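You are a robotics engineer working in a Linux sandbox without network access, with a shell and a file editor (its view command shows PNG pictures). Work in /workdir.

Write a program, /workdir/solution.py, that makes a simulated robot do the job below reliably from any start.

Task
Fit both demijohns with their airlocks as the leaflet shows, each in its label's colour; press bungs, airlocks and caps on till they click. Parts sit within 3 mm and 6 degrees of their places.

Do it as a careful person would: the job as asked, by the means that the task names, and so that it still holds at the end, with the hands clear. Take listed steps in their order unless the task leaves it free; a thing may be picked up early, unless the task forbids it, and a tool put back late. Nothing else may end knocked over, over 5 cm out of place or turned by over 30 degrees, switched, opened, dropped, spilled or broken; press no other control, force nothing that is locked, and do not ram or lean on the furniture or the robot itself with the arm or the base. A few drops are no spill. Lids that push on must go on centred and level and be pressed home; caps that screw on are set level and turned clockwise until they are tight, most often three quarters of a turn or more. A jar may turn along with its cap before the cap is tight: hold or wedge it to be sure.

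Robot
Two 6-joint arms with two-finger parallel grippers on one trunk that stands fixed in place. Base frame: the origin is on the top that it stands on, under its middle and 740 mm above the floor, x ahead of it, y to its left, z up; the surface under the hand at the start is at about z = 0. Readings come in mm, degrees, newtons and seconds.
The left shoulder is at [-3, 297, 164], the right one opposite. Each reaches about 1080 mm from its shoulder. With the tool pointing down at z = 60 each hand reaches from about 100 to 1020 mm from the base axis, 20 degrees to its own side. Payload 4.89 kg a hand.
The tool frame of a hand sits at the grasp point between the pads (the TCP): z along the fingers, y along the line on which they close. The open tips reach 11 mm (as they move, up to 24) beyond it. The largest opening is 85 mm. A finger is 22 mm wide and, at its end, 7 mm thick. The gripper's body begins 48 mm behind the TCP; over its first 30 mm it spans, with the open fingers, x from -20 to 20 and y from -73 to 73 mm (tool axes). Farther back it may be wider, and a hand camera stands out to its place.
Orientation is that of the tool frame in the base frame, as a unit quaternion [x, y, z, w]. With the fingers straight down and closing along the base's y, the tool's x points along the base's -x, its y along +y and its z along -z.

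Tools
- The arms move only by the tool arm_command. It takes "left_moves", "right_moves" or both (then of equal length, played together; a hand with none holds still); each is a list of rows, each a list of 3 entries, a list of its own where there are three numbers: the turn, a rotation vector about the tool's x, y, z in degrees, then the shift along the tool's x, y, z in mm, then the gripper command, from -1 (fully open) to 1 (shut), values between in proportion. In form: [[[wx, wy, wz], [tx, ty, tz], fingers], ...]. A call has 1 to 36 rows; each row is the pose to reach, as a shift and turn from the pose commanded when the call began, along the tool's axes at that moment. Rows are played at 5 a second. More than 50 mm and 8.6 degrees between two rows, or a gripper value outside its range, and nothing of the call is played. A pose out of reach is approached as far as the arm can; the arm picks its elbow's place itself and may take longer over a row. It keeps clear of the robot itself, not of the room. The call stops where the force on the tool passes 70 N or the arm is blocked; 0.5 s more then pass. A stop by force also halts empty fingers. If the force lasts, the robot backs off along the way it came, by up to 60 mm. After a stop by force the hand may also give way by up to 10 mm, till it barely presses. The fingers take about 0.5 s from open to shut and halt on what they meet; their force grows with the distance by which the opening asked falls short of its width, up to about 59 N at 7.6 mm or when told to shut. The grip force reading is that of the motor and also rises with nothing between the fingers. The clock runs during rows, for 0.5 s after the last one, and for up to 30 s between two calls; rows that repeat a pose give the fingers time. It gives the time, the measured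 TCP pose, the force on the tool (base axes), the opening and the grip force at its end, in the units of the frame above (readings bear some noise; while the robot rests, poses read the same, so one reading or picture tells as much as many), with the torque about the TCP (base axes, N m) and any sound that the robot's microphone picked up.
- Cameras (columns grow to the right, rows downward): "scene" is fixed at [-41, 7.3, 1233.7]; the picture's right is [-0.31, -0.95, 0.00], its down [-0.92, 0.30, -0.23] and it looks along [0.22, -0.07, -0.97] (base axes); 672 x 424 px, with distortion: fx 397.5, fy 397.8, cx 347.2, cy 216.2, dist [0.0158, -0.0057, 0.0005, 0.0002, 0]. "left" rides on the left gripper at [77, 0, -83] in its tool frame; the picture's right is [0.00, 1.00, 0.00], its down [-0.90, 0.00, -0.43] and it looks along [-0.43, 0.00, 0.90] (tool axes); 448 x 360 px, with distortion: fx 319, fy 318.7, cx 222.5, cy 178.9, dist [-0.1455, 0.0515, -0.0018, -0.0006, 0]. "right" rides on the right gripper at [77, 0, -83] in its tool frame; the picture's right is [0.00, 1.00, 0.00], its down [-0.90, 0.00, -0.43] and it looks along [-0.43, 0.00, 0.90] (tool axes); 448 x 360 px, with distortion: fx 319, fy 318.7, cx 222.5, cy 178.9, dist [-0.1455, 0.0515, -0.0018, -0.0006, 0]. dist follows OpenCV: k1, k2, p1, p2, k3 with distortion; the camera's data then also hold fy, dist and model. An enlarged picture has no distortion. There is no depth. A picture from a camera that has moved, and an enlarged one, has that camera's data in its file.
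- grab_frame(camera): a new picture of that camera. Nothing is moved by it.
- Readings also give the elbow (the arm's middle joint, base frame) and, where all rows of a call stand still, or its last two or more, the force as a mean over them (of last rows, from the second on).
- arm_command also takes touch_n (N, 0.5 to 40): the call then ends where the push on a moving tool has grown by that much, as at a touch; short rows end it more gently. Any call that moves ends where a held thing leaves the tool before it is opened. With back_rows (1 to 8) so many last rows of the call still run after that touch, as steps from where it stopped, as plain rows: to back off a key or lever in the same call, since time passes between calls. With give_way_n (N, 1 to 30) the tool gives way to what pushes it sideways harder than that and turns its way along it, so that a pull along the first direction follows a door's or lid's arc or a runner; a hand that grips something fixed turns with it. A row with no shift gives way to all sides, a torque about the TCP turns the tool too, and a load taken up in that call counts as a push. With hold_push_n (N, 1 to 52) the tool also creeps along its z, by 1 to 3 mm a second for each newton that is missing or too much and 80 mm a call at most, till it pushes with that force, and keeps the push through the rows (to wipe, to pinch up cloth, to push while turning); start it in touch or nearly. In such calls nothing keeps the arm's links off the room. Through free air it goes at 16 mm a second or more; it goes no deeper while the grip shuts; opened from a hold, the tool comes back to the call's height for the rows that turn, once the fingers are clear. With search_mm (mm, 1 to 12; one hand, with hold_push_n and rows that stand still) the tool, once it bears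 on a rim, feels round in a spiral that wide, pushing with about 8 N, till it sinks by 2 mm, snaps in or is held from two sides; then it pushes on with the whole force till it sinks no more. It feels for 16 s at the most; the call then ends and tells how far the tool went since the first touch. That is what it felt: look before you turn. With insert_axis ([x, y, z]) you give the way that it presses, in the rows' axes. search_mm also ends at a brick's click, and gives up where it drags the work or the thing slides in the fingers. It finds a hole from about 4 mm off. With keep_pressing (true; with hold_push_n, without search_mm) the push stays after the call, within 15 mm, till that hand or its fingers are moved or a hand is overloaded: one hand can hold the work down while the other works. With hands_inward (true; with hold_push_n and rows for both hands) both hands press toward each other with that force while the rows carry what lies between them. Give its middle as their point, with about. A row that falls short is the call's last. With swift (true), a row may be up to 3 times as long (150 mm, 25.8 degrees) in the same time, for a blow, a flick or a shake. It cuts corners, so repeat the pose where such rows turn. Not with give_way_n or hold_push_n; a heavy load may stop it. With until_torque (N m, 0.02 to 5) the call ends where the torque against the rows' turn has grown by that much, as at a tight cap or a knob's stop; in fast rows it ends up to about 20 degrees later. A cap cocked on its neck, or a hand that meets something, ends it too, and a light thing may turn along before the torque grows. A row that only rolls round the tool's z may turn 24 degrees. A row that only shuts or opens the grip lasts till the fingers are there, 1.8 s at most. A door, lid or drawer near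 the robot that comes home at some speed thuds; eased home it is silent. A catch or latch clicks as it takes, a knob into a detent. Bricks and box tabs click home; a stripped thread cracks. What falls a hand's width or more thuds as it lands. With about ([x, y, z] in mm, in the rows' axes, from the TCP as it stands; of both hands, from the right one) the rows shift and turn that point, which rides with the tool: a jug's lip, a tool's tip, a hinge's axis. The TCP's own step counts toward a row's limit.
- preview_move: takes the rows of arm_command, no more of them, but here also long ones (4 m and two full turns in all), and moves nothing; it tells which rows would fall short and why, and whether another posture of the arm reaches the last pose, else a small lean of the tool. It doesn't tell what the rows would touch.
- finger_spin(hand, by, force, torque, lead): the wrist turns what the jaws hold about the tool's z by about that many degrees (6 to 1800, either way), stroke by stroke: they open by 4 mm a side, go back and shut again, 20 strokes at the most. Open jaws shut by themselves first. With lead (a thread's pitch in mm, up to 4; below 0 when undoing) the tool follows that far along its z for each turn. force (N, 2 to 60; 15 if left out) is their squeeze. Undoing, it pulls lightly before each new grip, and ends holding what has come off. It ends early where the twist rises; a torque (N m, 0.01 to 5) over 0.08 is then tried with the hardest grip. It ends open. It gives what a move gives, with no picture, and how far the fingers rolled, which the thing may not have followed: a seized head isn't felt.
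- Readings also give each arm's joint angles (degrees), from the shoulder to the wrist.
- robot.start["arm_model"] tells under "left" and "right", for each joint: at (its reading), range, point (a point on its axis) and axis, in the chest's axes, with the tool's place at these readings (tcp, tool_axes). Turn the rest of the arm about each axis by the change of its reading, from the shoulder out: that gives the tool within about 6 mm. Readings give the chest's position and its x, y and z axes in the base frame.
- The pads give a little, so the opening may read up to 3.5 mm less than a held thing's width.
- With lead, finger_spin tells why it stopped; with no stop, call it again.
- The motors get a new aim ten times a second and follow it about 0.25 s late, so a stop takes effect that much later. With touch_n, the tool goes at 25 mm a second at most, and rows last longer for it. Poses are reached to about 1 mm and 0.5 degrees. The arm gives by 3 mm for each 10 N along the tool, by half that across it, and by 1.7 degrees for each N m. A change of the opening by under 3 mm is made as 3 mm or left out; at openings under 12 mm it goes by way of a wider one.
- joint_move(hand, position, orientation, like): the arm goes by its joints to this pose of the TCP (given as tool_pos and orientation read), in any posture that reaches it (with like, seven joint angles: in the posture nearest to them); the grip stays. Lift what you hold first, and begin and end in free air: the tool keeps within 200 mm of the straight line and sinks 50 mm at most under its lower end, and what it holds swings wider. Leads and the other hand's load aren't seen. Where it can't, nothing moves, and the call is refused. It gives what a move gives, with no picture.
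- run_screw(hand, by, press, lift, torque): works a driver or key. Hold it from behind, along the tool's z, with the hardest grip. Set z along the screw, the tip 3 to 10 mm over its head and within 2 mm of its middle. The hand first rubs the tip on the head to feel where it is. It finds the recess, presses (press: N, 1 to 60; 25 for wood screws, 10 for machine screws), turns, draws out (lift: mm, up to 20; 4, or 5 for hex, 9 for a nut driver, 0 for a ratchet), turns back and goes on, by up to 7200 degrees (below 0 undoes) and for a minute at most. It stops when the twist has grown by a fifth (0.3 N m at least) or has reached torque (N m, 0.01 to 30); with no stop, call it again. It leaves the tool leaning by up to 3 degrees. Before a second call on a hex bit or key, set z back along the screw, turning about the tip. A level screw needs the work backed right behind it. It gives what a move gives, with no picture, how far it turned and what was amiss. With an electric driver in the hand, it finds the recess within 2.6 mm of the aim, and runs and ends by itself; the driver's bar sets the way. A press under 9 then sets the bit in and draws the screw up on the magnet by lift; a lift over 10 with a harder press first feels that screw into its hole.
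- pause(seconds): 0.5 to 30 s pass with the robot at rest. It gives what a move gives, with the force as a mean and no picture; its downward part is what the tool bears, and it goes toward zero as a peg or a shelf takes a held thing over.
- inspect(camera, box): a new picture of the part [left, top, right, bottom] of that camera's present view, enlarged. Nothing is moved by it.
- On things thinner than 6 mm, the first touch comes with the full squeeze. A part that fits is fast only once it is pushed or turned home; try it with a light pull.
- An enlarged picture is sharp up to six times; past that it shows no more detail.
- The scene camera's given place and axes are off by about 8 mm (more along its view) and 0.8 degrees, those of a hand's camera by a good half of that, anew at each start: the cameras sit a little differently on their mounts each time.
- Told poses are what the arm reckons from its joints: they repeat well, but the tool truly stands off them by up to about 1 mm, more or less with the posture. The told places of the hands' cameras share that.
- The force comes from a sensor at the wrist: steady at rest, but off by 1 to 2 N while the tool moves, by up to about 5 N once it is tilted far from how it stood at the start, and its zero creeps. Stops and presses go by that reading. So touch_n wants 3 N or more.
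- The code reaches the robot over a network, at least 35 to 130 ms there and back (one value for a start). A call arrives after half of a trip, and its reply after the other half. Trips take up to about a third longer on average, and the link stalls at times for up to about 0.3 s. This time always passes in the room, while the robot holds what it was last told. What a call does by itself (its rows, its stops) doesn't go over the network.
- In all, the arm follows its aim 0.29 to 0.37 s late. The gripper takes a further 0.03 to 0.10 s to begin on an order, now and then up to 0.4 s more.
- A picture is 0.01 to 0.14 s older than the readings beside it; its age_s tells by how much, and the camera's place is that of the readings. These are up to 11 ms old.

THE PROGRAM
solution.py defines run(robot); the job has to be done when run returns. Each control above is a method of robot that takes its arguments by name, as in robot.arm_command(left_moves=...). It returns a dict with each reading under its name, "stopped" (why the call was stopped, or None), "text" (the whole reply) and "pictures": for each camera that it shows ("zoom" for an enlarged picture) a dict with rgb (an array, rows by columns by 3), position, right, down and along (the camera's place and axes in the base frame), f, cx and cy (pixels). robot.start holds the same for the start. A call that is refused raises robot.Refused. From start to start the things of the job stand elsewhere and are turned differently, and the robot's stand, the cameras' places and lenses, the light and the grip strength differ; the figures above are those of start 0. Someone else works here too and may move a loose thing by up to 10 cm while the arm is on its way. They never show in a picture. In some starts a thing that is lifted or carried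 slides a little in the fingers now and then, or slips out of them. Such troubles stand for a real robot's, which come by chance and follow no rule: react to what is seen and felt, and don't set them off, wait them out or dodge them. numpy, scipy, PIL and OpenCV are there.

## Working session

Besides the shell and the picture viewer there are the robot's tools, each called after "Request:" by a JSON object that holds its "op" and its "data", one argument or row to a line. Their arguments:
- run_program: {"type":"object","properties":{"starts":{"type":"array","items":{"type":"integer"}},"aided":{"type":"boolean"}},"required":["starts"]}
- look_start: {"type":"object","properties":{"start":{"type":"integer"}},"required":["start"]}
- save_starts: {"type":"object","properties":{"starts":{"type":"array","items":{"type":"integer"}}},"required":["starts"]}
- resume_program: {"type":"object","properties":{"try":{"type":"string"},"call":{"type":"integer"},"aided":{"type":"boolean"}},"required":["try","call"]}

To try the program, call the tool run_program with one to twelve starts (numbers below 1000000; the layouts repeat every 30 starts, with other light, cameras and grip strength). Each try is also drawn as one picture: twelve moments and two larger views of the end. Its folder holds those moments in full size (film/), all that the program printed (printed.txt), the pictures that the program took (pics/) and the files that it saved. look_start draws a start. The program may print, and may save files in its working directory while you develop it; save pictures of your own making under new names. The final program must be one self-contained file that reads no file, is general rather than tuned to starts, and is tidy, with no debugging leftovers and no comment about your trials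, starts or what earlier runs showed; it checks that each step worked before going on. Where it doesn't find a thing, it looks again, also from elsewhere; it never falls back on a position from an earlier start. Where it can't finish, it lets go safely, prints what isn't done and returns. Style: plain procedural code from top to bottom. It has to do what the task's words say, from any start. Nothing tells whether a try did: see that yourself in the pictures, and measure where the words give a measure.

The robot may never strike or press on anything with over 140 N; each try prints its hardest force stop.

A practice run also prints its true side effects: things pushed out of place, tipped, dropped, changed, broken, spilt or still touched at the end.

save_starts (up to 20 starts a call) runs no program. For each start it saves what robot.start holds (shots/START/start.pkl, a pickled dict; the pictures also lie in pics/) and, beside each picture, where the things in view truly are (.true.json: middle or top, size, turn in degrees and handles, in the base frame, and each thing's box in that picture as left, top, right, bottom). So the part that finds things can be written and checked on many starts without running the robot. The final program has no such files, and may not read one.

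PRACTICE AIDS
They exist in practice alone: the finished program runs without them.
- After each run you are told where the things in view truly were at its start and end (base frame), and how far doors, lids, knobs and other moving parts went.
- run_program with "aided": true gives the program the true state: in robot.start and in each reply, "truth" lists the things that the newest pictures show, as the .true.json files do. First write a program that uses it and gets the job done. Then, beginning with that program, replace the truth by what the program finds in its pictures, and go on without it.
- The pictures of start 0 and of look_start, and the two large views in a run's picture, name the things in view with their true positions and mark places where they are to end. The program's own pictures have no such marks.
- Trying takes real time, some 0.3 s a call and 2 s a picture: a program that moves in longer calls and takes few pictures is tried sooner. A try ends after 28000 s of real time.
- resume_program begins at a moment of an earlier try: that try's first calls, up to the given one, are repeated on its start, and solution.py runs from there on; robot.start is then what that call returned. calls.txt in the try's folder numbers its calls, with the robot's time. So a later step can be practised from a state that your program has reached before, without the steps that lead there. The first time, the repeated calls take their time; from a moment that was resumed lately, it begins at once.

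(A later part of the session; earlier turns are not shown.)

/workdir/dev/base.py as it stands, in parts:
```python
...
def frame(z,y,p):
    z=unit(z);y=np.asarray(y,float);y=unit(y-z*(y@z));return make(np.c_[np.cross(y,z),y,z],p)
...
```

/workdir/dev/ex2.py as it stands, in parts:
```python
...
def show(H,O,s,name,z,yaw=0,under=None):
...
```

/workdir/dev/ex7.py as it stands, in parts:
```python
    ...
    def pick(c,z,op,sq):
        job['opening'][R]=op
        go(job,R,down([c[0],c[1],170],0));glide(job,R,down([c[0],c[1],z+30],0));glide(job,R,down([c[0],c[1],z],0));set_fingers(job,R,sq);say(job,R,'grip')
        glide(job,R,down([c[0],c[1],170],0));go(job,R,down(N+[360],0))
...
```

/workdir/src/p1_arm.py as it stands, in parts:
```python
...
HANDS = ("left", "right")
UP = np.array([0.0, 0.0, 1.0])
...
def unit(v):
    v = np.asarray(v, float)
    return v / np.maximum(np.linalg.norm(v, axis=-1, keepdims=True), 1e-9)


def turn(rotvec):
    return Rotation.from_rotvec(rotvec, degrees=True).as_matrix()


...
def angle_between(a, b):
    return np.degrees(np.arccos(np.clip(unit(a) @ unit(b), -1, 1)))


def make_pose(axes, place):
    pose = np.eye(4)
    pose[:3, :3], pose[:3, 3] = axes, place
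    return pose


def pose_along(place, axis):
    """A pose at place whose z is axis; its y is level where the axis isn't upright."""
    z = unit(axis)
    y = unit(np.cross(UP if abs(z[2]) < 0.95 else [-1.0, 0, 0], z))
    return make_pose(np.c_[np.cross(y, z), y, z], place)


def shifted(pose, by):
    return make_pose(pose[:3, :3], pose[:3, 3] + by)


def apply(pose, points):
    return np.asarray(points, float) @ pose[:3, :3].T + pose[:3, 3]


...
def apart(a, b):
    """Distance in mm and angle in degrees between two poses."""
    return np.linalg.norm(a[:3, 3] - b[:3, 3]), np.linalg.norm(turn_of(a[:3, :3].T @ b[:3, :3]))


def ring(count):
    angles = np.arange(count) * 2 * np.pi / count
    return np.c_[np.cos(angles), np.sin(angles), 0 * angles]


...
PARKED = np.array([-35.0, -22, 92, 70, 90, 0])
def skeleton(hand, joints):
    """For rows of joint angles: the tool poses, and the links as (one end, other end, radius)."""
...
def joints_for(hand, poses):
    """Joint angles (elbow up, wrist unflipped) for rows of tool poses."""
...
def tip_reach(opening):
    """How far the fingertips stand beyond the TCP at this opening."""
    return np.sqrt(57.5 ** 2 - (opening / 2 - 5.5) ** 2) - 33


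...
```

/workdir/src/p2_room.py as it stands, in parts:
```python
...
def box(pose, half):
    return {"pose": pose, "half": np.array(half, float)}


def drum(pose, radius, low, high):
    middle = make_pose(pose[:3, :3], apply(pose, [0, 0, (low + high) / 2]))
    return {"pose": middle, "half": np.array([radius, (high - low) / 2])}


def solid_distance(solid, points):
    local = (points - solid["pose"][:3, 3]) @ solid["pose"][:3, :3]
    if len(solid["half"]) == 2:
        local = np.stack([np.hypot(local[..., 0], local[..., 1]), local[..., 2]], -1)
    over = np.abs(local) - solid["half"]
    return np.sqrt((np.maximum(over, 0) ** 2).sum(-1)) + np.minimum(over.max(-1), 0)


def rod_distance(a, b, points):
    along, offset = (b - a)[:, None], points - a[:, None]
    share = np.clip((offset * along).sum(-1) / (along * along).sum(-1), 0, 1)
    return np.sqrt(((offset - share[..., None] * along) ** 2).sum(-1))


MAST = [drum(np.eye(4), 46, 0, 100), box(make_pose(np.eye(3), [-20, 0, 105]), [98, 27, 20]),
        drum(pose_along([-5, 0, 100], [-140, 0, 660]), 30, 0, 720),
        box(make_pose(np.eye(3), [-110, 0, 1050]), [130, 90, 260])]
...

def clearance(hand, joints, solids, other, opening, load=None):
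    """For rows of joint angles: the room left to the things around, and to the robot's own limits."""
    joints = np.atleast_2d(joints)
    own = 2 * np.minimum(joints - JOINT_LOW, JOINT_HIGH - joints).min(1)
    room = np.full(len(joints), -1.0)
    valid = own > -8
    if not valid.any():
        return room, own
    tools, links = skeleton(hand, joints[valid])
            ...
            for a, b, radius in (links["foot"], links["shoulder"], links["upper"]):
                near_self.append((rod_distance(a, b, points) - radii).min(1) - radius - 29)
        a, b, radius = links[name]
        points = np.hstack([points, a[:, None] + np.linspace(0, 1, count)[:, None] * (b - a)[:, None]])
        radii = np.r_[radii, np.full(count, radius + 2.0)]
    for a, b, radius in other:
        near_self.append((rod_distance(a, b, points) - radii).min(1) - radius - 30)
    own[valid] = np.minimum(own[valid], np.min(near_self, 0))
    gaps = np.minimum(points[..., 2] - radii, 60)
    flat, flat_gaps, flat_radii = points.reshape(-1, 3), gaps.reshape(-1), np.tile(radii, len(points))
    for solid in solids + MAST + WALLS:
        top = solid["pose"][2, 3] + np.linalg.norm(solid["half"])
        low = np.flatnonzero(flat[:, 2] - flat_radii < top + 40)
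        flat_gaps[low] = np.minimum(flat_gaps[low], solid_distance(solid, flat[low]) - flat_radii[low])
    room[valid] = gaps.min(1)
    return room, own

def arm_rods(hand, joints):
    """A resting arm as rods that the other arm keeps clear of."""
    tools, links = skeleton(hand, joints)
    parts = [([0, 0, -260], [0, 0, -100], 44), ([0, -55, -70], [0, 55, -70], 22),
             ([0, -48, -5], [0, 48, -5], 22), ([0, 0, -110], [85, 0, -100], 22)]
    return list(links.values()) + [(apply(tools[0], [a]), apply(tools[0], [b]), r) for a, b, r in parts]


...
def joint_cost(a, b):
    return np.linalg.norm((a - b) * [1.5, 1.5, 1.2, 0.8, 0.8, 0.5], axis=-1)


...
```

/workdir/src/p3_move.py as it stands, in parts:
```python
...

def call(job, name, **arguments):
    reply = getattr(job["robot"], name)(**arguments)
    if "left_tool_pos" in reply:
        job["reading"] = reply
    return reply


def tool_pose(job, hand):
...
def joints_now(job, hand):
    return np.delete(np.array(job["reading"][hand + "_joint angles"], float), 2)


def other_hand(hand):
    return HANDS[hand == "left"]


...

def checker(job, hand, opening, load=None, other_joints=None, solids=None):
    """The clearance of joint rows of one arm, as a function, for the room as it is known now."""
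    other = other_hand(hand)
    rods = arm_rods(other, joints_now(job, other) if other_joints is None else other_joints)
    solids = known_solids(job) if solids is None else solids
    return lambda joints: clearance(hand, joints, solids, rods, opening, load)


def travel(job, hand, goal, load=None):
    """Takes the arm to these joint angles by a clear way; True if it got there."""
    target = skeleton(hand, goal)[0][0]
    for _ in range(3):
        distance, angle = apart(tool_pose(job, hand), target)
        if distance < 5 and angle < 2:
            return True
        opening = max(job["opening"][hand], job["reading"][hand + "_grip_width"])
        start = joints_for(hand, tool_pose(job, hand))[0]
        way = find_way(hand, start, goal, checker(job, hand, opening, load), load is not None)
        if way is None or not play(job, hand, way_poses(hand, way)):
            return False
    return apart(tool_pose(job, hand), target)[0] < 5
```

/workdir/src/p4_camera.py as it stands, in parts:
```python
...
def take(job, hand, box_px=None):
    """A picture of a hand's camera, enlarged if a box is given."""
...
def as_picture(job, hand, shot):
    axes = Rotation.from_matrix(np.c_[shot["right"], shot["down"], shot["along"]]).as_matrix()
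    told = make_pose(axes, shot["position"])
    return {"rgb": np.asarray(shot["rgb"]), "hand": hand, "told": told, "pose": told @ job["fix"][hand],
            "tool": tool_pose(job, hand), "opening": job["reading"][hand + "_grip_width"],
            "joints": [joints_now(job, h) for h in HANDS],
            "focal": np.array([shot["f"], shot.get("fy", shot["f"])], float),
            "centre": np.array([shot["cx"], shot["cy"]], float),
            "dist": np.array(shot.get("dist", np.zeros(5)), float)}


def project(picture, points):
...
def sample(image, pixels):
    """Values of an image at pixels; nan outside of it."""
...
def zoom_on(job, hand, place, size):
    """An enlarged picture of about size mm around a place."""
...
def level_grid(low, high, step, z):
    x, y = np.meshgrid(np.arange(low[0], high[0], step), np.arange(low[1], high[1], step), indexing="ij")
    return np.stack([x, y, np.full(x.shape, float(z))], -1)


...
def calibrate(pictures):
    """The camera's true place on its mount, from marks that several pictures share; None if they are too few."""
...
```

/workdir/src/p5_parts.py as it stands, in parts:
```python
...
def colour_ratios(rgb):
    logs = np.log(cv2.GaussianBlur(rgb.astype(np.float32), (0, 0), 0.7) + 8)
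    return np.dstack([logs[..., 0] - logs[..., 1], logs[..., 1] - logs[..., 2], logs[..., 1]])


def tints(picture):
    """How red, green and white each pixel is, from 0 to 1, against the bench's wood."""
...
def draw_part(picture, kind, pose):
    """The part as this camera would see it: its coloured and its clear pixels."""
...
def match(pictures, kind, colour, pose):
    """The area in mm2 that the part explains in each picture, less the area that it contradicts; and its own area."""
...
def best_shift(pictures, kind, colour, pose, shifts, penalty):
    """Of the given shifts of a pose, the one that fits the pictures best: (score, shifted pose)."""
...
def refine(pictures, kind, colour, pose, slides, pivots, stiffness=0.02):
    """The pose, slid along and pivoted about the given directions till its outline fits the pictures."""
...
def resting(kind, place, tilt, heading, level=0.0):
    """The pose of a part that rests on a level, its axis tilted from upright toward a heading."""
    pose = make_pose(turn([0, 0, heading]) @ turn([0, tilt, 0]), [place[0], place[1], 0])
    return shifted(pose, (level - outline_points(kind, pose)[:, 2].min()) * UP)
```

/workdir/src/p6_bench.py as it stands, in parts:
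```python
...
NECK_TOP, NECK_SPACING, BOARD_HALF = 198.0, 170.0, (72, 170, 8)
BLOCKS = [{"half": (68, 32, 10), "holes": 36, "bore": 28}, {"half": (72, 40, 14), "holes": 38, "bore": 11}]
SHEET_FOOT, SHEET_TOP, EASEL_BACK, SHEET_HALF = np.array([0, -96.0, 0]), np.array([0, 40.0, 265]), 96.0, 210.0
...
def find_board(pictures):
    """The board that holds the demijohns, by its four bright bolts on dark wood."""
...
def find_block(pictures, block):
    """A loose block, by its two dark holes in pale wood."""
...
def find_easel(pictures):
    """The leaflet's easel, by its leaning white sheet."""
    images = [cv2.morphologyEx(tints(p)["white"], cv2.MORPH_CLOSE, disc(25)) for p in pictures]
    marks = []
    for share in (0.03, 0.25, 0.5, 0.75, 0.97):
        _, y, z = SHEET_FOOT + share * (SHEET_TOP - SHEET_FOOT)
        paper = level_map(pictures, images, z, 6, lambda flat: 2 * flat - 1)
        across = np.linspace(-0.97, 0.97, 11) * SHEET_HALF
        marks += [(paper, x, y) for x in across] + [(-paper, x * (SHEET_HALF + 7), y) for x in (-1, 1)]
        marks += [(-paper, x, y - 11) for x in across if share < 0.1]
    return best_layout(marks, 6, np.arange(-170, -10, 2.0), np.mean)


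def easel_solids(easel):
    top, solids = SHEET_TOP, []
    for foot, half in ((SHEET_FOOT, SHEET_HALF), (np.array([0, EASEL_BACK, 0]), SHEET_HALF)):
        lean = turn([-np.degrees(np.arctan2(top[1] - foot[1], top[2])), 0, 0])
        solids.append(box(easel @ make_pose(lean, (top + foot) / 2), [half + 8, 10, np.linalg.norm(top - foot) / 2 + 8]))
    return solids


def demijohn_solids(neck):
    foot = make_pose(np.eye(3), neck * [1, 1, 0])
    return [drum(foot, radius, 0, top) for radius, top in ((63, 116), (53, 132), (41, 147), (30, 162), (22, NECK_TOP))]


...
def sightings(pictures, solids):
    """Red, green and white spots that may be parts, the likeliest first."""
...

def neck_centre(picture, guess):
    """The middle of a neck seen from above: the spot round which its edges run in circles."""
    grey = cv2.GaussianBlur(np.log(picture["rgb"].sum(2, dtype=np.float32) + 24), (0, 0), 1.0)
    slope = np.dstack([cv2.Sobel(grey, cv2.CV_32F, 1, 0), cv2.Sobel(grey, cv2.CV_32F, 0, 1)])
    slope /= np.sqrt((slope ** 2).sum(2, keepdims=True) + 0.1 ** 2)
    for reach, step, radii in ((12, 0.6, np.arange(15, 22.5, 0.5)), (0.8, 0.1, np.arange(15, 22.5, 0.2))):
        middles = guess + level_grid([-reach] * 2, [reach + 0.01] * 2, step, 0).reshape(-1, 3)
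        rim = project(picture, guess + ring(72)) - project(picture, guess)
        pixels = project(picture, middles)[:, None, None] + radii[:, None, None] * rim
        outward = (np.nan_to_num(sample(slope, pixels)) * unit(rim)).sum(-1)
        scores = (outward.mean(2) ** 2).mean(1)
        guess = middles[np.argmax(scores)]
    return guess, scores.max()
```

```bash
cd /workdir; python3 - <<'E'
s=open('src/p6_bench.py').read()
s=s.replace('''        marks += [(paper, x, y) for x in across] + [(-paper, x * (SHEET_HALF + 7), y) for x in (-1, 1)]
        marks += [(-paper, x, y - 11) for x in across if share < 0.1]
''','''        marks += [(paper, x, y) for x in across]
        if share < 0.1:
            marks += [(-paper, x, y - 11) for x in across] + [(-paper, x * (SHEET_HALF + 7), y) for x in (-1, 1) * 3]
''')
s=s[:s.index('def neck_centre')]+'''def circles_centre(picture, guess, inner, outer):
    """The spot near a guess, seen from above, round which edges run in circles of these radii; and how plainly."""
    grey = cv2.GaussianBlur(np.log(picture["rgb"].sum(2, dtype=np.float32) + 24), (0, 0), 1.0)
    slope = np.dstack([cv2.Sobel(grey, cv2.CV_32F, 1, 0), cv2.Sobel(grey, cv2.CV_32F, 0, 1)])
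    slope /= np.sqrt((slope ** 2).sum(2, keepdims=True) + 0.1 ** 2)
    rim = project(picture, guess + ring(72)) - project(picture, guess)
    for reach, step in ((9, 0.4), (0.6, 0.1)):
        middles = guess + level_grid([-reach] * 2, [reach + 0.01] * 2, step, 0).reshape(-1, 3)
        pixels = project(picture, middles)[:, None, None] + np.arange(inner, outer, step + 0.1)[:, None, None] * rim
        outward = (np.nan_to_num(sample(slope, pixels)) * unit(rim)).sum(-1)
        scores = (outward.mean(2) ** 2).mean(1)
        guess = middles[np.argmax(scores)]
    return guess, scores.max()


def label_tints(picture, neck):
    """How much strong red and green, in mm2, the near side of a demijohn shows."""
    outward = ring(180)
    outward = outward[outward @ unit((picture["pose"][:3, 3] - neck) * [1, 1, 0]) > 0.35]
    points = neck * [1, 1, 0] + 60.5 * outward[:, None] + np.arange(40, 105)[:, None] * UP
    warm, yellow, _ = np.moveaxis(sample(colour_ratios(picture["rgb"]) - picture["wood"], project(picture, points)), -1, 0)
    return 2.1 * np.array([((warm > 0.85) & (yellow > -0.4)).sum(), ((warm < -0.55) & (yellow > -0.2)).sum()])
'''
open('src/p6_bench.py','w').write(s)

s=open('src/p4_camera.py').read()
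s=s.replace('''"joints": [joints_now(job, h) for h in HANDS],''','''"joints": [joints_now(job, h) for h in HANDS], "wood": job["wood"][hand],''')
open('src/p4_camera.py','w').write(s)

s=open('src/p2_room.py').read()
s=s.replace('''    gaps = np.minimum(points[..., 2] - radii, 60)''','''    gaps = np.minimum(points[..., 2] - radii - floor, 60)''').replace("other, opening, load=None):","other, opening, load, floor):")
open('src/p2_room.py','w').write(s)

s=open('src/p3_move.py').read()
s=s.replace('''        job["reading"] = reply
''','''        job["reading"] = reply
    heard = " ".join(line for line in reply["text"].splitlines() if line.startswith("heard"))
    job["clicked"] |= "snap" in heard or "click" in heard
''')
a=s.index('def checker');b=s.index('def travel')
s=s[:a]+'''def checker(job, hand, opening, load=None, other_joints=None, floor=ABOVE_PARTS):
    """The clearance of joint rows of one arm, as a function, for the room as it is known now."""
    other = other_hand(hand)
    rods = arm_rods(other, joints_now(job, other) if other_joints is None else other_joints)
    solids = known_solids(job)
    return lambda joints: clearance(hand, joints, solids, rods, opening, load, floor)


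'''+s[b:]
s=s.replace('''def call(job''','''ABOVE_PARTS = 40.0


def call(job''',1)
s+='''

def reach(job, hand, goal):
    """Parks the other arm and takes this one to these joint angles."""
    return travel(job, other_hand(hand), PARKED) and travel(job, hand, goal)
'''
open('src/p3_move.py','w').write(s)
E
cat > src/p7_search.py <<'E'


# ---------------------------------------------------------------- finding things

SURVEY = np.array([[-14.0, -2, 80, 53, 96, -13], [25, -14, 100, 65, 111, -63], [27, -9, 91, 100, 99, -154],
                   [37, -10, 93, 71, 80, 36], [7, -38, 104, 65, 66, 97]])
UNSEEN = box(make_pose(np.eye(3), [530, 100, 0]), [350, 600, 275])
STEPS = ("bung", "airlock", "cup", "cap")
SEATS = {"bung": -1.0, "airlock": 31.0, "cup": 43.0, "cap": 68.0}
HULLS = {"bung": [(12.5, -15, 1), (21, 1, 15)], "airlock": [(5, -39, -17), (11, -17, -9), (18, -9, 39)],
         "cup": [(10.5, -18, 18)], "cap": [(21, -6, 6)]}
TOP_CIRCLES = {None: (0, 15, 22.5), "bung": (14, 19, 22), "airlock": (70, 15, 19), "cup": (70, 15, 19)}


def seat_pose(neck, kind):
    return make_pose(np.eye(3), neck + SEATS[kind] * UP)


def part_solids(kind, pose):
    return [drum(pose, *hull) for hull in HULLS[kind]]


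def standing_solids(job):
    fitted = [solid for colour, neck in job["necks"].items() for kind in job["fitted"][colour]
              for solid in part_solids(kind, seat_pose(neck, kind))]
    return job["tall"] + fitted


def known_solids(job):
    loose = [solid for part in job["parts"] for solid in part_solids(part["kind"], part["pose"])]
    return standing_solids(job) + job["low"] + loose


def eyes_round(place, distance, elevations, headings=range(0, 360, 30)):
    return np.array([place + turn([0, 0, heading]) @ turn([0, -elevation, 0]) @ [distance, 0, 0]
                     for elevation in elevations for heading in headings])


def blocked_share(eye, place, solids, rods):
    """The share of the lines of sight to a place that run through solids or rods."""
    ends = place + np.vstack([18 * ring(8), [[0, 0, 0]] * 2])
    lines = (eye + np.linspace(0.08, 0.95, 40)[:, None, None] * (ends - eye)).reshape(-1, 3)
    gaps = [solid_distance(solid, lines) for solid in solids]
    gaps += [rod_distance(a, b, lines[None])[0] - radius for a, b, radius in rods]
    return (np.min(gaps, 0).reshape(40, -1).min(0) < 0).mean()


def look_at(job, place, eyes, size, hands=HANDS, dislike=0.0):
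    """An enlarged picture of a place from one of the eyes, or None if none of them can be reached."""
    solids, options = standing_solids(job) + job["low"] + MAST, []
    rolls = [make_pose(turn([0, 0, roll]), [0, 0, 0]) for roll in range(0, 360, 30)]
    for hand in hands:
        other = other_hand(hand)
        blocked = np.array([blocked_share(eye, place, solids, arm_rods(other, PARKED)) for eye in eyes])
        to_tool = np.linalg.inv(job["mount"][hand] @ job["fix"][hand])
        joints = joints_for(hand, [pose_along(eye, place - eye) @ roll @ to_tool for eye in eyes for roll in rolls])
        room, own = checker(job, hand, 85, other_joints=PARKED, floor=60)(joints)
        costs = (joint_cost(joints, joints_now(job, hand)) + joint_cost(joints_now(job, other), PARKED)
                 + np.repeat(500 * blocked + dislike, len(rolls)) + job["rng"].uniform(0, 15, len(joints)))
        usable = (room > 20) & (own > 8) & np.repeat(blocked < 0.55, len(rolls))
        options += [(costs[k], hand, joints[k], eyes[k // len(rolls)]) for k in np.flatnonzero(usable)]
    options = [(hand, joints) for _, hand, joints, eye in sorted(options, key=lambda option: option[0])[:40]
               if blocked_share(eye, place, [], skeleton(hand, joints)[1].values()) == 0]
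    for hand, joints in options[::3][:4]:
        job["opening"][hand] = 85
        if reach(job, hand, joints):
            return zoom_on(job, hand, place, size)
    return None


def survey(job, hand, spread):
    """Pictures of the bench from above; spread varies the places that they are taken from."""
    pictures = []
    job["opening"][hand] = 85
    for joints in SURVEY:
        choices = joints + spread * job["rng"].normal(0, [1, 1, 1, 1, 1, 5], (30, 6))
        room, own = checker(job, hand, 85, other_joints=PARKED)(choices)
        if reach(job, hand, choices[np.argmax(np.minimum(np.minimum(room, own), 15))]):
            pictures.append(take(job, hand))
    return pictures


def learn_bench(job):
    """Calibrates both hand cameras and finds the board, the easel and the blocks; False without the board."""
    pictures = {hand: [] for hand in HANDS}
    for spread in (0, 6, 9):
        fixes = []
        for hand in HANDS:
            pictures[hand] += survey(job, hand, spread)
            if not pictures[hand]:
                return False
            fixes.append(calibrate(pictures[hand]))
            job["fix"][hand] = np.eye(4) if fixes[-1] is None else fixes[-1]
            job["wood"][hand] = np.median([colour_ratios(p["rgb"])[:200] for p in pictures[hand]], axis=(0, 1, 2))
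        views = [dict(p, pose=p["told"] @ job["fix"][h], wood=job["wood"][h]) for h in HANDS for p in pictures[h]]
        board_score, board = find_board(views)
        easel_score, easel = find_easel(views)
        if board_score > 0.5 and easel_score > 0.25 and all(fix is not None for fix in fixes):
            break
    if board_score < 0.5:
        return False
    job["unlabelled"] = [apply(board, [0, side * NECK_SPACING / 2, NECK_TOP]) for side in (1, -1)]
    job["tall"] = [solid for neck in job["unlabelled"] for solid in demijohn_solids(neck)] + easel_solids(easel)
    job["tall"].append(box(shifted(board, 40 * UP), [22, 30, 40]))
    job["board"] = box(shifted(board, BOARD_HALF[2] * UP), BOARD_HALF)
    note_loose_things(job, views)
    return True


def note_loose_things(job, pictures):
    job["low"] = [job["board"]]
    for block in BLOCKS:
        score, pose = find_block(pictures, block)
        if score > 0.35:
            job["low"].append(box(shifted(pose, block["half"][2] * UP), block["half"]))
    job["spots"] = sightings(pictures, standing_solids(job))


def read_labels(job):
    """Tells the demijohns apart by the colours of their labels; False if they can't be read."""
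    areas = np.zeros((2, 2))
    for heading in (180, 130, 230, 70, 290, 0):
        for k, neck in enumerate(job["unlabelled"]):
            place = neck * [1, 1, 0] + turn([0, 0, heading]) @ [68, 0, 70]
            picture = look_at(job, place, eyes_round(place, 280, (45, 55), heading + np.array([-25, 0, 25])), 150)
            if picture is not None:
                areas[k] += label_tints(picture, neck)
        straight, crossed = areas[0, 0] + areas[1, 1], areas[0, 1] + areas[1, 0]
        if max(straight, crossed) > 3 * min(straight, crossed) + 150:
            job["necks"] = dict(zip(COLOURS, job["unlabelled"][::1 if straight > crossed else -1]))
            return True
    return False


def look_down(job, place, hands):
    return look_at(job, place, np.array([place + height * UP for height in (190, 220, 260)]), 70, hands, [0, 30, 60])


def measure_neck(job, colour, hand):
    """The neck's place as this arm finds it, from straight above; None if it doesn't show."""
    rise, inner, outer = TOP_CIRCLES[([None] + job["fitted"][colour])[-1]]
    for _ in range(3):
        if (colour, hand) in job["measured"]:
            break
        top = job["necks"][colour] + rise * UP
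        picture = look_down(job, top, [hand])
        if picture is not None:
            middle, plainness = circles_centre(picture, top, inner, outer)
            if plainness > 0.12:
                job["necks"][colour] = middle - rise * UP
                if np.linalg.norm(middle - top) < 3:
                    job["measured"][colour, hand] = middle - rise * UP
    return job["measured"].get((colour, hand))


def settle(job, pictures, kind, colour, guess):
    """The best pose near a guess, as (score, pose): as it rests, unless it fits clearly better when free."""
    level = refine(pictures, kind, colour, guess, np.eye(3)[:2], UP)
    free = refine(pictures, kind, colour, level, np.eye(3), level[:3, :2].T)
    (level_gain, area), (free_gain, _) = (match(pictures, kind, colour, pose) for pose in (level, free))
    toll = {"airlock": 0.015, "cup": 0.08}.get(kind, 0.04) * area.sum()
    return max((level_gain.sum(), level), (free_gain.sum() - toll, free), key=lambda option: option[0])


def recognise(job, pictures, place, tint):
    """The part that the pictures show at a place, or None."""
    for picture in pictures:
        tints(picture)
        for part in job["parts"]:
            picture["open"] *= np.maximum(*draw_part(picture, part["kind"], part["pose"])) == 0
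    levels = [0.0] + [2 * solid["half"][2] for solid in job["low"] if solid_distance(solid, place * [1, 1, 0]) < 15]
    shifts = np.vstack([level_grid([-42, -42], [43, 43], 1.5, z).reshape(-1, 3) for z in levels])
    kinds = ([("cup", None)] + [("airlock", colour) for colour in COLOURS] if tint == "white"
             else [(kind, tint) for kind in ("bung", "airlock", "cap")])
    options = []
    for kind, colour in kinds:
        astray = np.maximum(np.linalg.norm(shifts[:, :2], axis=1) - (30 if kind == "airlock" else 12), 0)
        guesses = [max((best_shift(pictures, kind, colour, resting(kind, place, tilt, heading), shifts, 15 * astray)
                        for heading in (range(0, 360, 20) if tilt % 180 else [0])), key=lambda guess: guess[0])
                   for tilt in REST_TILTS[kind]]
        options += [(score, kind, colour, pose) for score, pose in guesses]
    options = [(*settle(job, pictures, kind, colour, pose), kind, colour)
               for _, kind, colour, pose in sorted(options, key=lambda option: -option[0])[:4]]
    _, pose, kind, colour = max(options, key=lambda option: option[0])
    gains, areas = match(pictures, kind, colour, pose)
    if gains.sum() < 0.5 * areas.sum() or (gains < 0.2 * areas).any() or areas.min() < 100:
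        return None
    return {"kind": kind, "colour": colour, "pose": pose}


def two_views(job, place):
    """Two close pictures of a place from different sides; fewer if it is hemmed in."""
    eyes = eyes_round(place, 260, (50, 65, 80))
    dislike, pictures = np.repeat([0.0, 70, 140], 12), []
    for _ in range(2):
        picture = look_at(job, place, eyes, 150, dislike=dislike)
        if picture is None:
            break
        pictures.append(picture)
        between_views = np.array([angle_between(eye - place, picture["pose"][:3, 3] - place) for eye in eyes])
        eyes, dislike = eyes[between_views > 22], (dislike + 6 * np.maximum(55 - between_views, 0))[between_views > 22]
    return pictures


def examine(job, spot):
    """Looks closely at a spot, and lists the part that is there."""
    pictures = two_views(job, spot["place"])
    part = recognise(job, pictures, spot["place"], spot["colour"]) if pictures else None
    job["spots"] = [other for other in job["spots"] if other is not spot and (
        part or other["colour"] != spot["colour"] or np.linalg.norm(other["place"] - spot["place"]) > 18)]
    if part is not None:
        alike = [other for other in job["parts"] if (other["kind"], other["colour"]) == (part["kind"], part["colour"])]
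        stale = alike[:-1] if part["kind"] == "cup" else alike
        job["parts"] = [other for other in job["parts"] if not any(other is old for old in stale)] + [part]


def missing_parts(job):
    """The (kind, colour) of the parts that are neither fitted nor known on the bench."""
    needed = [(kind, None if kind == "cup" else colour) for kind in STEPS for colour in COLOURS
              if kind not in job["fitted"][colour]]
    for part in job["parts"]:
        if (part["kind"], part["colour"]) in needed:
            needed.remove((part["kind"], part["colour"]))
    return needed


def examine_spots(job, limit):
    """Goes through the likeliest spots that no known part accounts for, till no part is missing."""
    for _ in range(limit):
        missing = missing_parts(job)
        colours = {colour for _, colour in missing} | {"white" for kind, _ in missing if kind in ("airlock", "cup")}
        known = [solid for part in job["parts"] for solid in part_solids(part["kind"], part["pose"])]
        spots = [spot for spot in job["spots"] if spot["colour"] in colours
                 and all(solid_distance(solid, spot["place"]) > 10 for solid in known)]
        if not spots:
            return
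        examine(job, spots[0])


def search(job, near=None):
    """Looks for the missing parts: first round a place, then all over the bench."""
    if near is not None:
        place, pictures = np.array([near[0], near[1], 20.0]), []
        eyes = eyes_round(place, 430, (60, 75, 88))
        for _ in range(2):
            picture = look_at(job, place, eyes, 1000)
            if picture is not None:
                pictures.append(picture)
                eyes = eyes[np.linalg.norm(eyes - picture["pose"][:3, 3], axis=1) > 170]
        job["spots"] = sightings(pictures, standing_solids(job))
        examine_spots(job, 2)
    for spread in (0, 6, 9):
        if not missing_parts(job):
            return
        note_loose_things(job, [picture for hand in HANDS for picture in survey(job, hand, spread)])
        examine_spots(job, 5)
E
cat > src/p8_grasp.py <<'E'


# ---------------------------------------------------------------- choosing a grip
# A grip is the part's pose in the tool frame: the fingers close across the part's axis.
# span: where along its axis the part is held; lowest: how far down the fingers may come there;
# hold: the length of contact that is wanted; pitch: the handiest angle between the fingers and the axis.

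GRIPS = {"bung": {"width": 42, "squeeze": 37, "span": (1, 14), "lowest": 2.5, "hold": 11, "pitch": 0},
         "airlock": {"width": 36, "squeeze": 29, "span": (3, 38), "lowest": -2, "hold": 20, "pitch": -45},
         "cup": {"width": 21, "squeeze": 15, "span": (-18, 17.5), "lowest": 4, "hold": 6, "pitch": 0},
         "cap": {"width": 42, "squeeze": 35, "span": (-6, 5.5), "lowest": -22, "hold": 9, "pitch": 0}}
SPINS = np.array([make_pose(turn([0, 0, angle]), [0, 0, 0]) for angle in range(0, 360, 15)])


def fingertips(width):
    """The corners of the fingers' ends in the tool frame."""
    return np.array([(x, y * (width / 2 + 7), tip_reach(width) - back)
                     for x in (-11, 11) for y in (-1, 1) for back in (0, 30)])


def grips_at(kind, pitch):
    """The sound grips at a pitch and their costs, the best first."""
    rule, axes = GRIPS[kind], turn([0, 180 - pitch, 0])
    tip = tip_reach(rule["width"])
    origins = level_grid([-45, -25], [45.1, 65], 1.5, 0).reshape(-1, 3)[:, [0, 2, 1]]
    line = origins[:, None] + np.arange(*rule["span"], 0.5)[:, None] * axes[:, 2]
    lengths = [0.5 * ((np.abs(p[..., 0]) < 10.5) & (p[..., 2] < tip) & (p[..., 2] > tip - 30)).sum(1)
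               for p in (line - 1.5 * axes[:, 0], line, line + 1.5 * axes[:, 0])]
    lowest = (fingertips(rule["width"]) @ axes[:, 2]).min() - origins @ axes[:, 2]
    off_middle = np.abs(([0, 0, tip - 8] - origins) @ axes[:, 0])
    costs = (20 * np.maximum(1 - np.min(lengths, 0) / rule["hold"], 0) + 0.25 * off_middle
             + (0.6 if kind == "cup" else 0.05) * (rule["span"][1] - lowest) + abs(pitch - rule["pitch"]) / 8
             + 10 * (kind == "airlock" and 0 < pitch < 75))
    sound = np.flatnonzero((lowest >= rule["lowest"]) & (np.min(lengths, 0) >= 4))
    sound = sound[np.argsort(costs[sound])]
    return np.array([make_pose(axes, origin) for origin in origins[sound]]).reshape(-1, 4, 4), costs[sound]


def load_of(kind, grip):
    """A held part as balls in the tool frame."""
    return np.array([[*apply(grip, [0, 0, z]), radius + 2] for radius, low, high in HULLS[kind]
                     for z in np.linspace(low + 4, high - 4, 3)])


def tools_round(pose, grip):
    """The tool poses, all round its axis, that hold a part at this pose."""
    return pose @ SPINS @ np.linalg.inv(grip)


def bench_path(tool):
    """From clear above the bench down to a tool pose on it."""
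    return [shifted(tool, up * UP - back * tool[:3, 2]) for up, back in ((70, 45), (50, 22), (30, 0), (14, 0), (0, 0))]


def seat_path(tool):
    return [shifted(tool, up * UP) for up in (75, 50, 25, 12)]


def over_bench(tools, kind):
    """Which tool poses point down enough, with their fingertips off the bench."""
    tips = tools[..., 2, :3] @ fingertips(GRIPS[kind]["width"]).T + tools[..., 2, 3:]
    return (tips.min(-1) > 1.5) & (tools[..., 2, 2] < -0.4) & (np.abs(tools[..., 2, 1]) < 0.45)


def path_costs(job, hand, paths, opening, load, other_joints, least):
    """A cost for each path of tool poses, the higher the less room it has; infinite under the least room."""
    if not len(paths):
        return np.zeros(0)
    joints = joints_for(hand, paths)
    room, own = (v.reshape(len(paths), -1).min(1) for v in checker(job, hand, opening, None, other_joints, -12)(joints))
    joints = joints.reshape(len(paths), -1, 6)
    costs = 1.2 * np.maximum(12 - room, 0) + 0.5 * np.maximum(15 - own, 0) + np.abs(joints[:, 0, 4] - 90) / 30
    costs[(room < least) | (own < 1) | (np.abs(np.diff(joints, axis=1)).max((1, 2)) > 25)] = np.inf
    usable = np.flatnonzero(np.isfinite(costs))
    if len(usable):
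        costs[usable[checker(job, hand, opening, load, other_joints)(joints[usable, 0])[0] < 6]] = np.inf
    return costs


def seat_options(job, hand, kind, grip, seat, other_joints=None):
    """The tool poses that bring a held part to its seat, with their costs, the best first."""
    tools = tools_round(seat, grip)
    if kind == "cup":
        rim = seat[2, 3] - SEATS["cup"] + SEATS["airlock"] + 39
        tools[:, 2, 3] += rim - apply(tools[0], fingertips(GRIPS[kind]["width"]))[:, 2].min()
    paths = [seat_path(tool) for tool in tools]
    costs = path_costs(job, hand, paths, GRIPS[kind]["width"] + 12, load_of(kind, grip), other_joints, 4)
    return [(costs[k], tools[k]) for k in np.argsort(costs) if np.isfinite(costs[k])]


def spare_place(job, hand):
    """An open place on the bench within easy reach of this hand."""
    places = level_grid([200, -480], [560, 481], 20, 10).reshape(-1, 3)
    room = np.min([solid_distance(solid, places) for solid in known_solids(job) + MAST], 0)
    handy = np.linalg.norm(places[:, :2] - [450, 300 if hand == "left" else -300], axis=1)
    return places[np.argmax(np.minimum(room, 110) - 0.12 * handy)]


def spare_options(job, hand, kind, grip, tilts, other_joints=None):
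    """The tool poses that lay a held part down at a spare place, tilted one of these ways, the best first."""
    place, options = spare_place(job, hand), []
    for rank, tilt in enumerate(tilts):
        tools = np.vstack([tools_round(resting(kind, place, tilt, heading), grip)
                           for heading in (range(0, 360, 30) if tilt % 180 else [0])])
        tools = tools[over_bench(tools, kind) & (np.abs(tools[:, 2, 1]) < 0.1)]
        paths = [bench_path(tool) for tool in tools]
        costs = path_costs(job, hand, paths, GRIPS[kind]["width"] + 12, load_of(kind, grip), other_joints, 5)
        options += [(cost + 25 * rank, tool) for cost, tool in zip(costs, tools) if np.isfinite(cost)]
    return sorted(options, key=lambda option: option[0])


def plan_pick(job, part, goal_options, other_joints, least):
    """The best way to take a part such that goal_options(hand, grip) isn't empty, or None."""
    kind, picks = part["kind"], []
    for pitch in range(-135, 136, 15):
        grips, costs = grips_at(kind, pitch)
        tools = part["pose"] @ SPINS @ np.linalg.inv(grips)[:, None]
        usable = over_bench(tools, kind)
        ranked = np.flatnonzero(usable.any(1))
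        unlike = [k for k in ranked if np.linalg.norm(grips[k, :3, 3] - grips[ranked[0], :3, 3]) > 5]
        picks += [(costs[k], grips[k], tools[k, usable[k]]) for k in list(ranked[:1]) + unlike[:1]]
    best = {"cost": np.inf}
    for grip_cost, grip, tools in sorted(picks, key=lambda pick: pick[0]):
        for hand, (spare, toll) in itertools.product(HANDS, ((20, 0), (8, 5))):
            if grip_cost + toll > best["cost"]:
                continue
            opening, paths = GRIPS[kind]["width"] + spare, [bench_path(tool) for tool in tools]
            costs = path_costs(job, hand, paths, opening, load_of(kind, grip), other_joints, least)
            costs += grip_cost + toll + 6 * (1 + tools[:, 2, 2]) + 25 * np.abs(tools[:, 2, 1])
            costs += [40 * sum(h == hand and apart(tool, failed)[0] < 15 and apart(tool, failed)[1] < 25
                               for h, failed in job["failed"]) for tool in tools]
            costs += joint_cost(joints_for(hand, tools), joints_now(job, hand)) / 100
            goals = goal_options(hand, grip) if costs.min() < best["cost"] else []
            if goals and costs.min() + goals[0][0] < best["cost"]:
                best = {"cost": costs.min() + goals[0][0], "hand": hand, "grip": grip, "opening": opening,
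                        "tool": tools[np.argmin(costs)], "other_joints": other_joints}
    return best if np.isfinite(best["cost"]) else None
E
python3 dev/v7.py 2>&1 | cut -c1-50 | head -3; sed -i 's/neck_centre(q,q\[.neck.\]+\[3,-4,0\])/circles_centre(q,q["neck"]+[3,-4,0],15,22.5)/' dev/v7.py; python3 dev/v7.py | grep easel | cut -c1-50
```

```text
011_start1 easel 0.55 [-1.  3.] -2  r5 g6 r5 g5 r9
Traceback (most recent call last):
  File "/workdir/dev/v7.py", line 17, in <module>
011_start1 easel 0.55 [-1.  3.] -2  r5 g6 r5 g5 r9
011_start15 easel 0.49 [1. 3.] 1  r7 g6 g11 g4 r4 
011_start2 easel 0.53 [-4. -2.] -1  w20 g6 g6 r10 
012_start30 easel 0.50 [0. 4.] 0  r7 r5 g4 r8 w8 g
012_start33 easel 0.45 [ 1. -3.] -1  g7 r12 g16 r5
012_start34 easel 0.62 [-2.  2.] -1  g8 g15 r13 r5
012_start35 easel 0.40 [-3.  1.] -1  r8 g7 g7 r10 
012_start36 easel 0.49 [0. 2.] 1  g7 g15 r15 g5 r4
012_start37 easel 0.45 [0. 0.] 0  r15 r6 g6 r5 g4 
012_start38 easel 0.68 [ 0. -2.] 0  g8 r13 g12 r5 
012_start39 easel 0.50 [-1. -4.] -1  r6 r6 g10 r8 
012_start40 easel 0.55 [ 1. -3.] 0  r7 g7 g12 r6 r
012_start41 easel 0.57 [-2.  2.] 0  r8 r13 g6 r5 g
012_start42 easel 0.57 [-3.  0.] 1  g6 w12 g6 r11 
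012_start52 easel 0.47 [ 3. -2.] 0  g8 r7 g7 r9 r3
```

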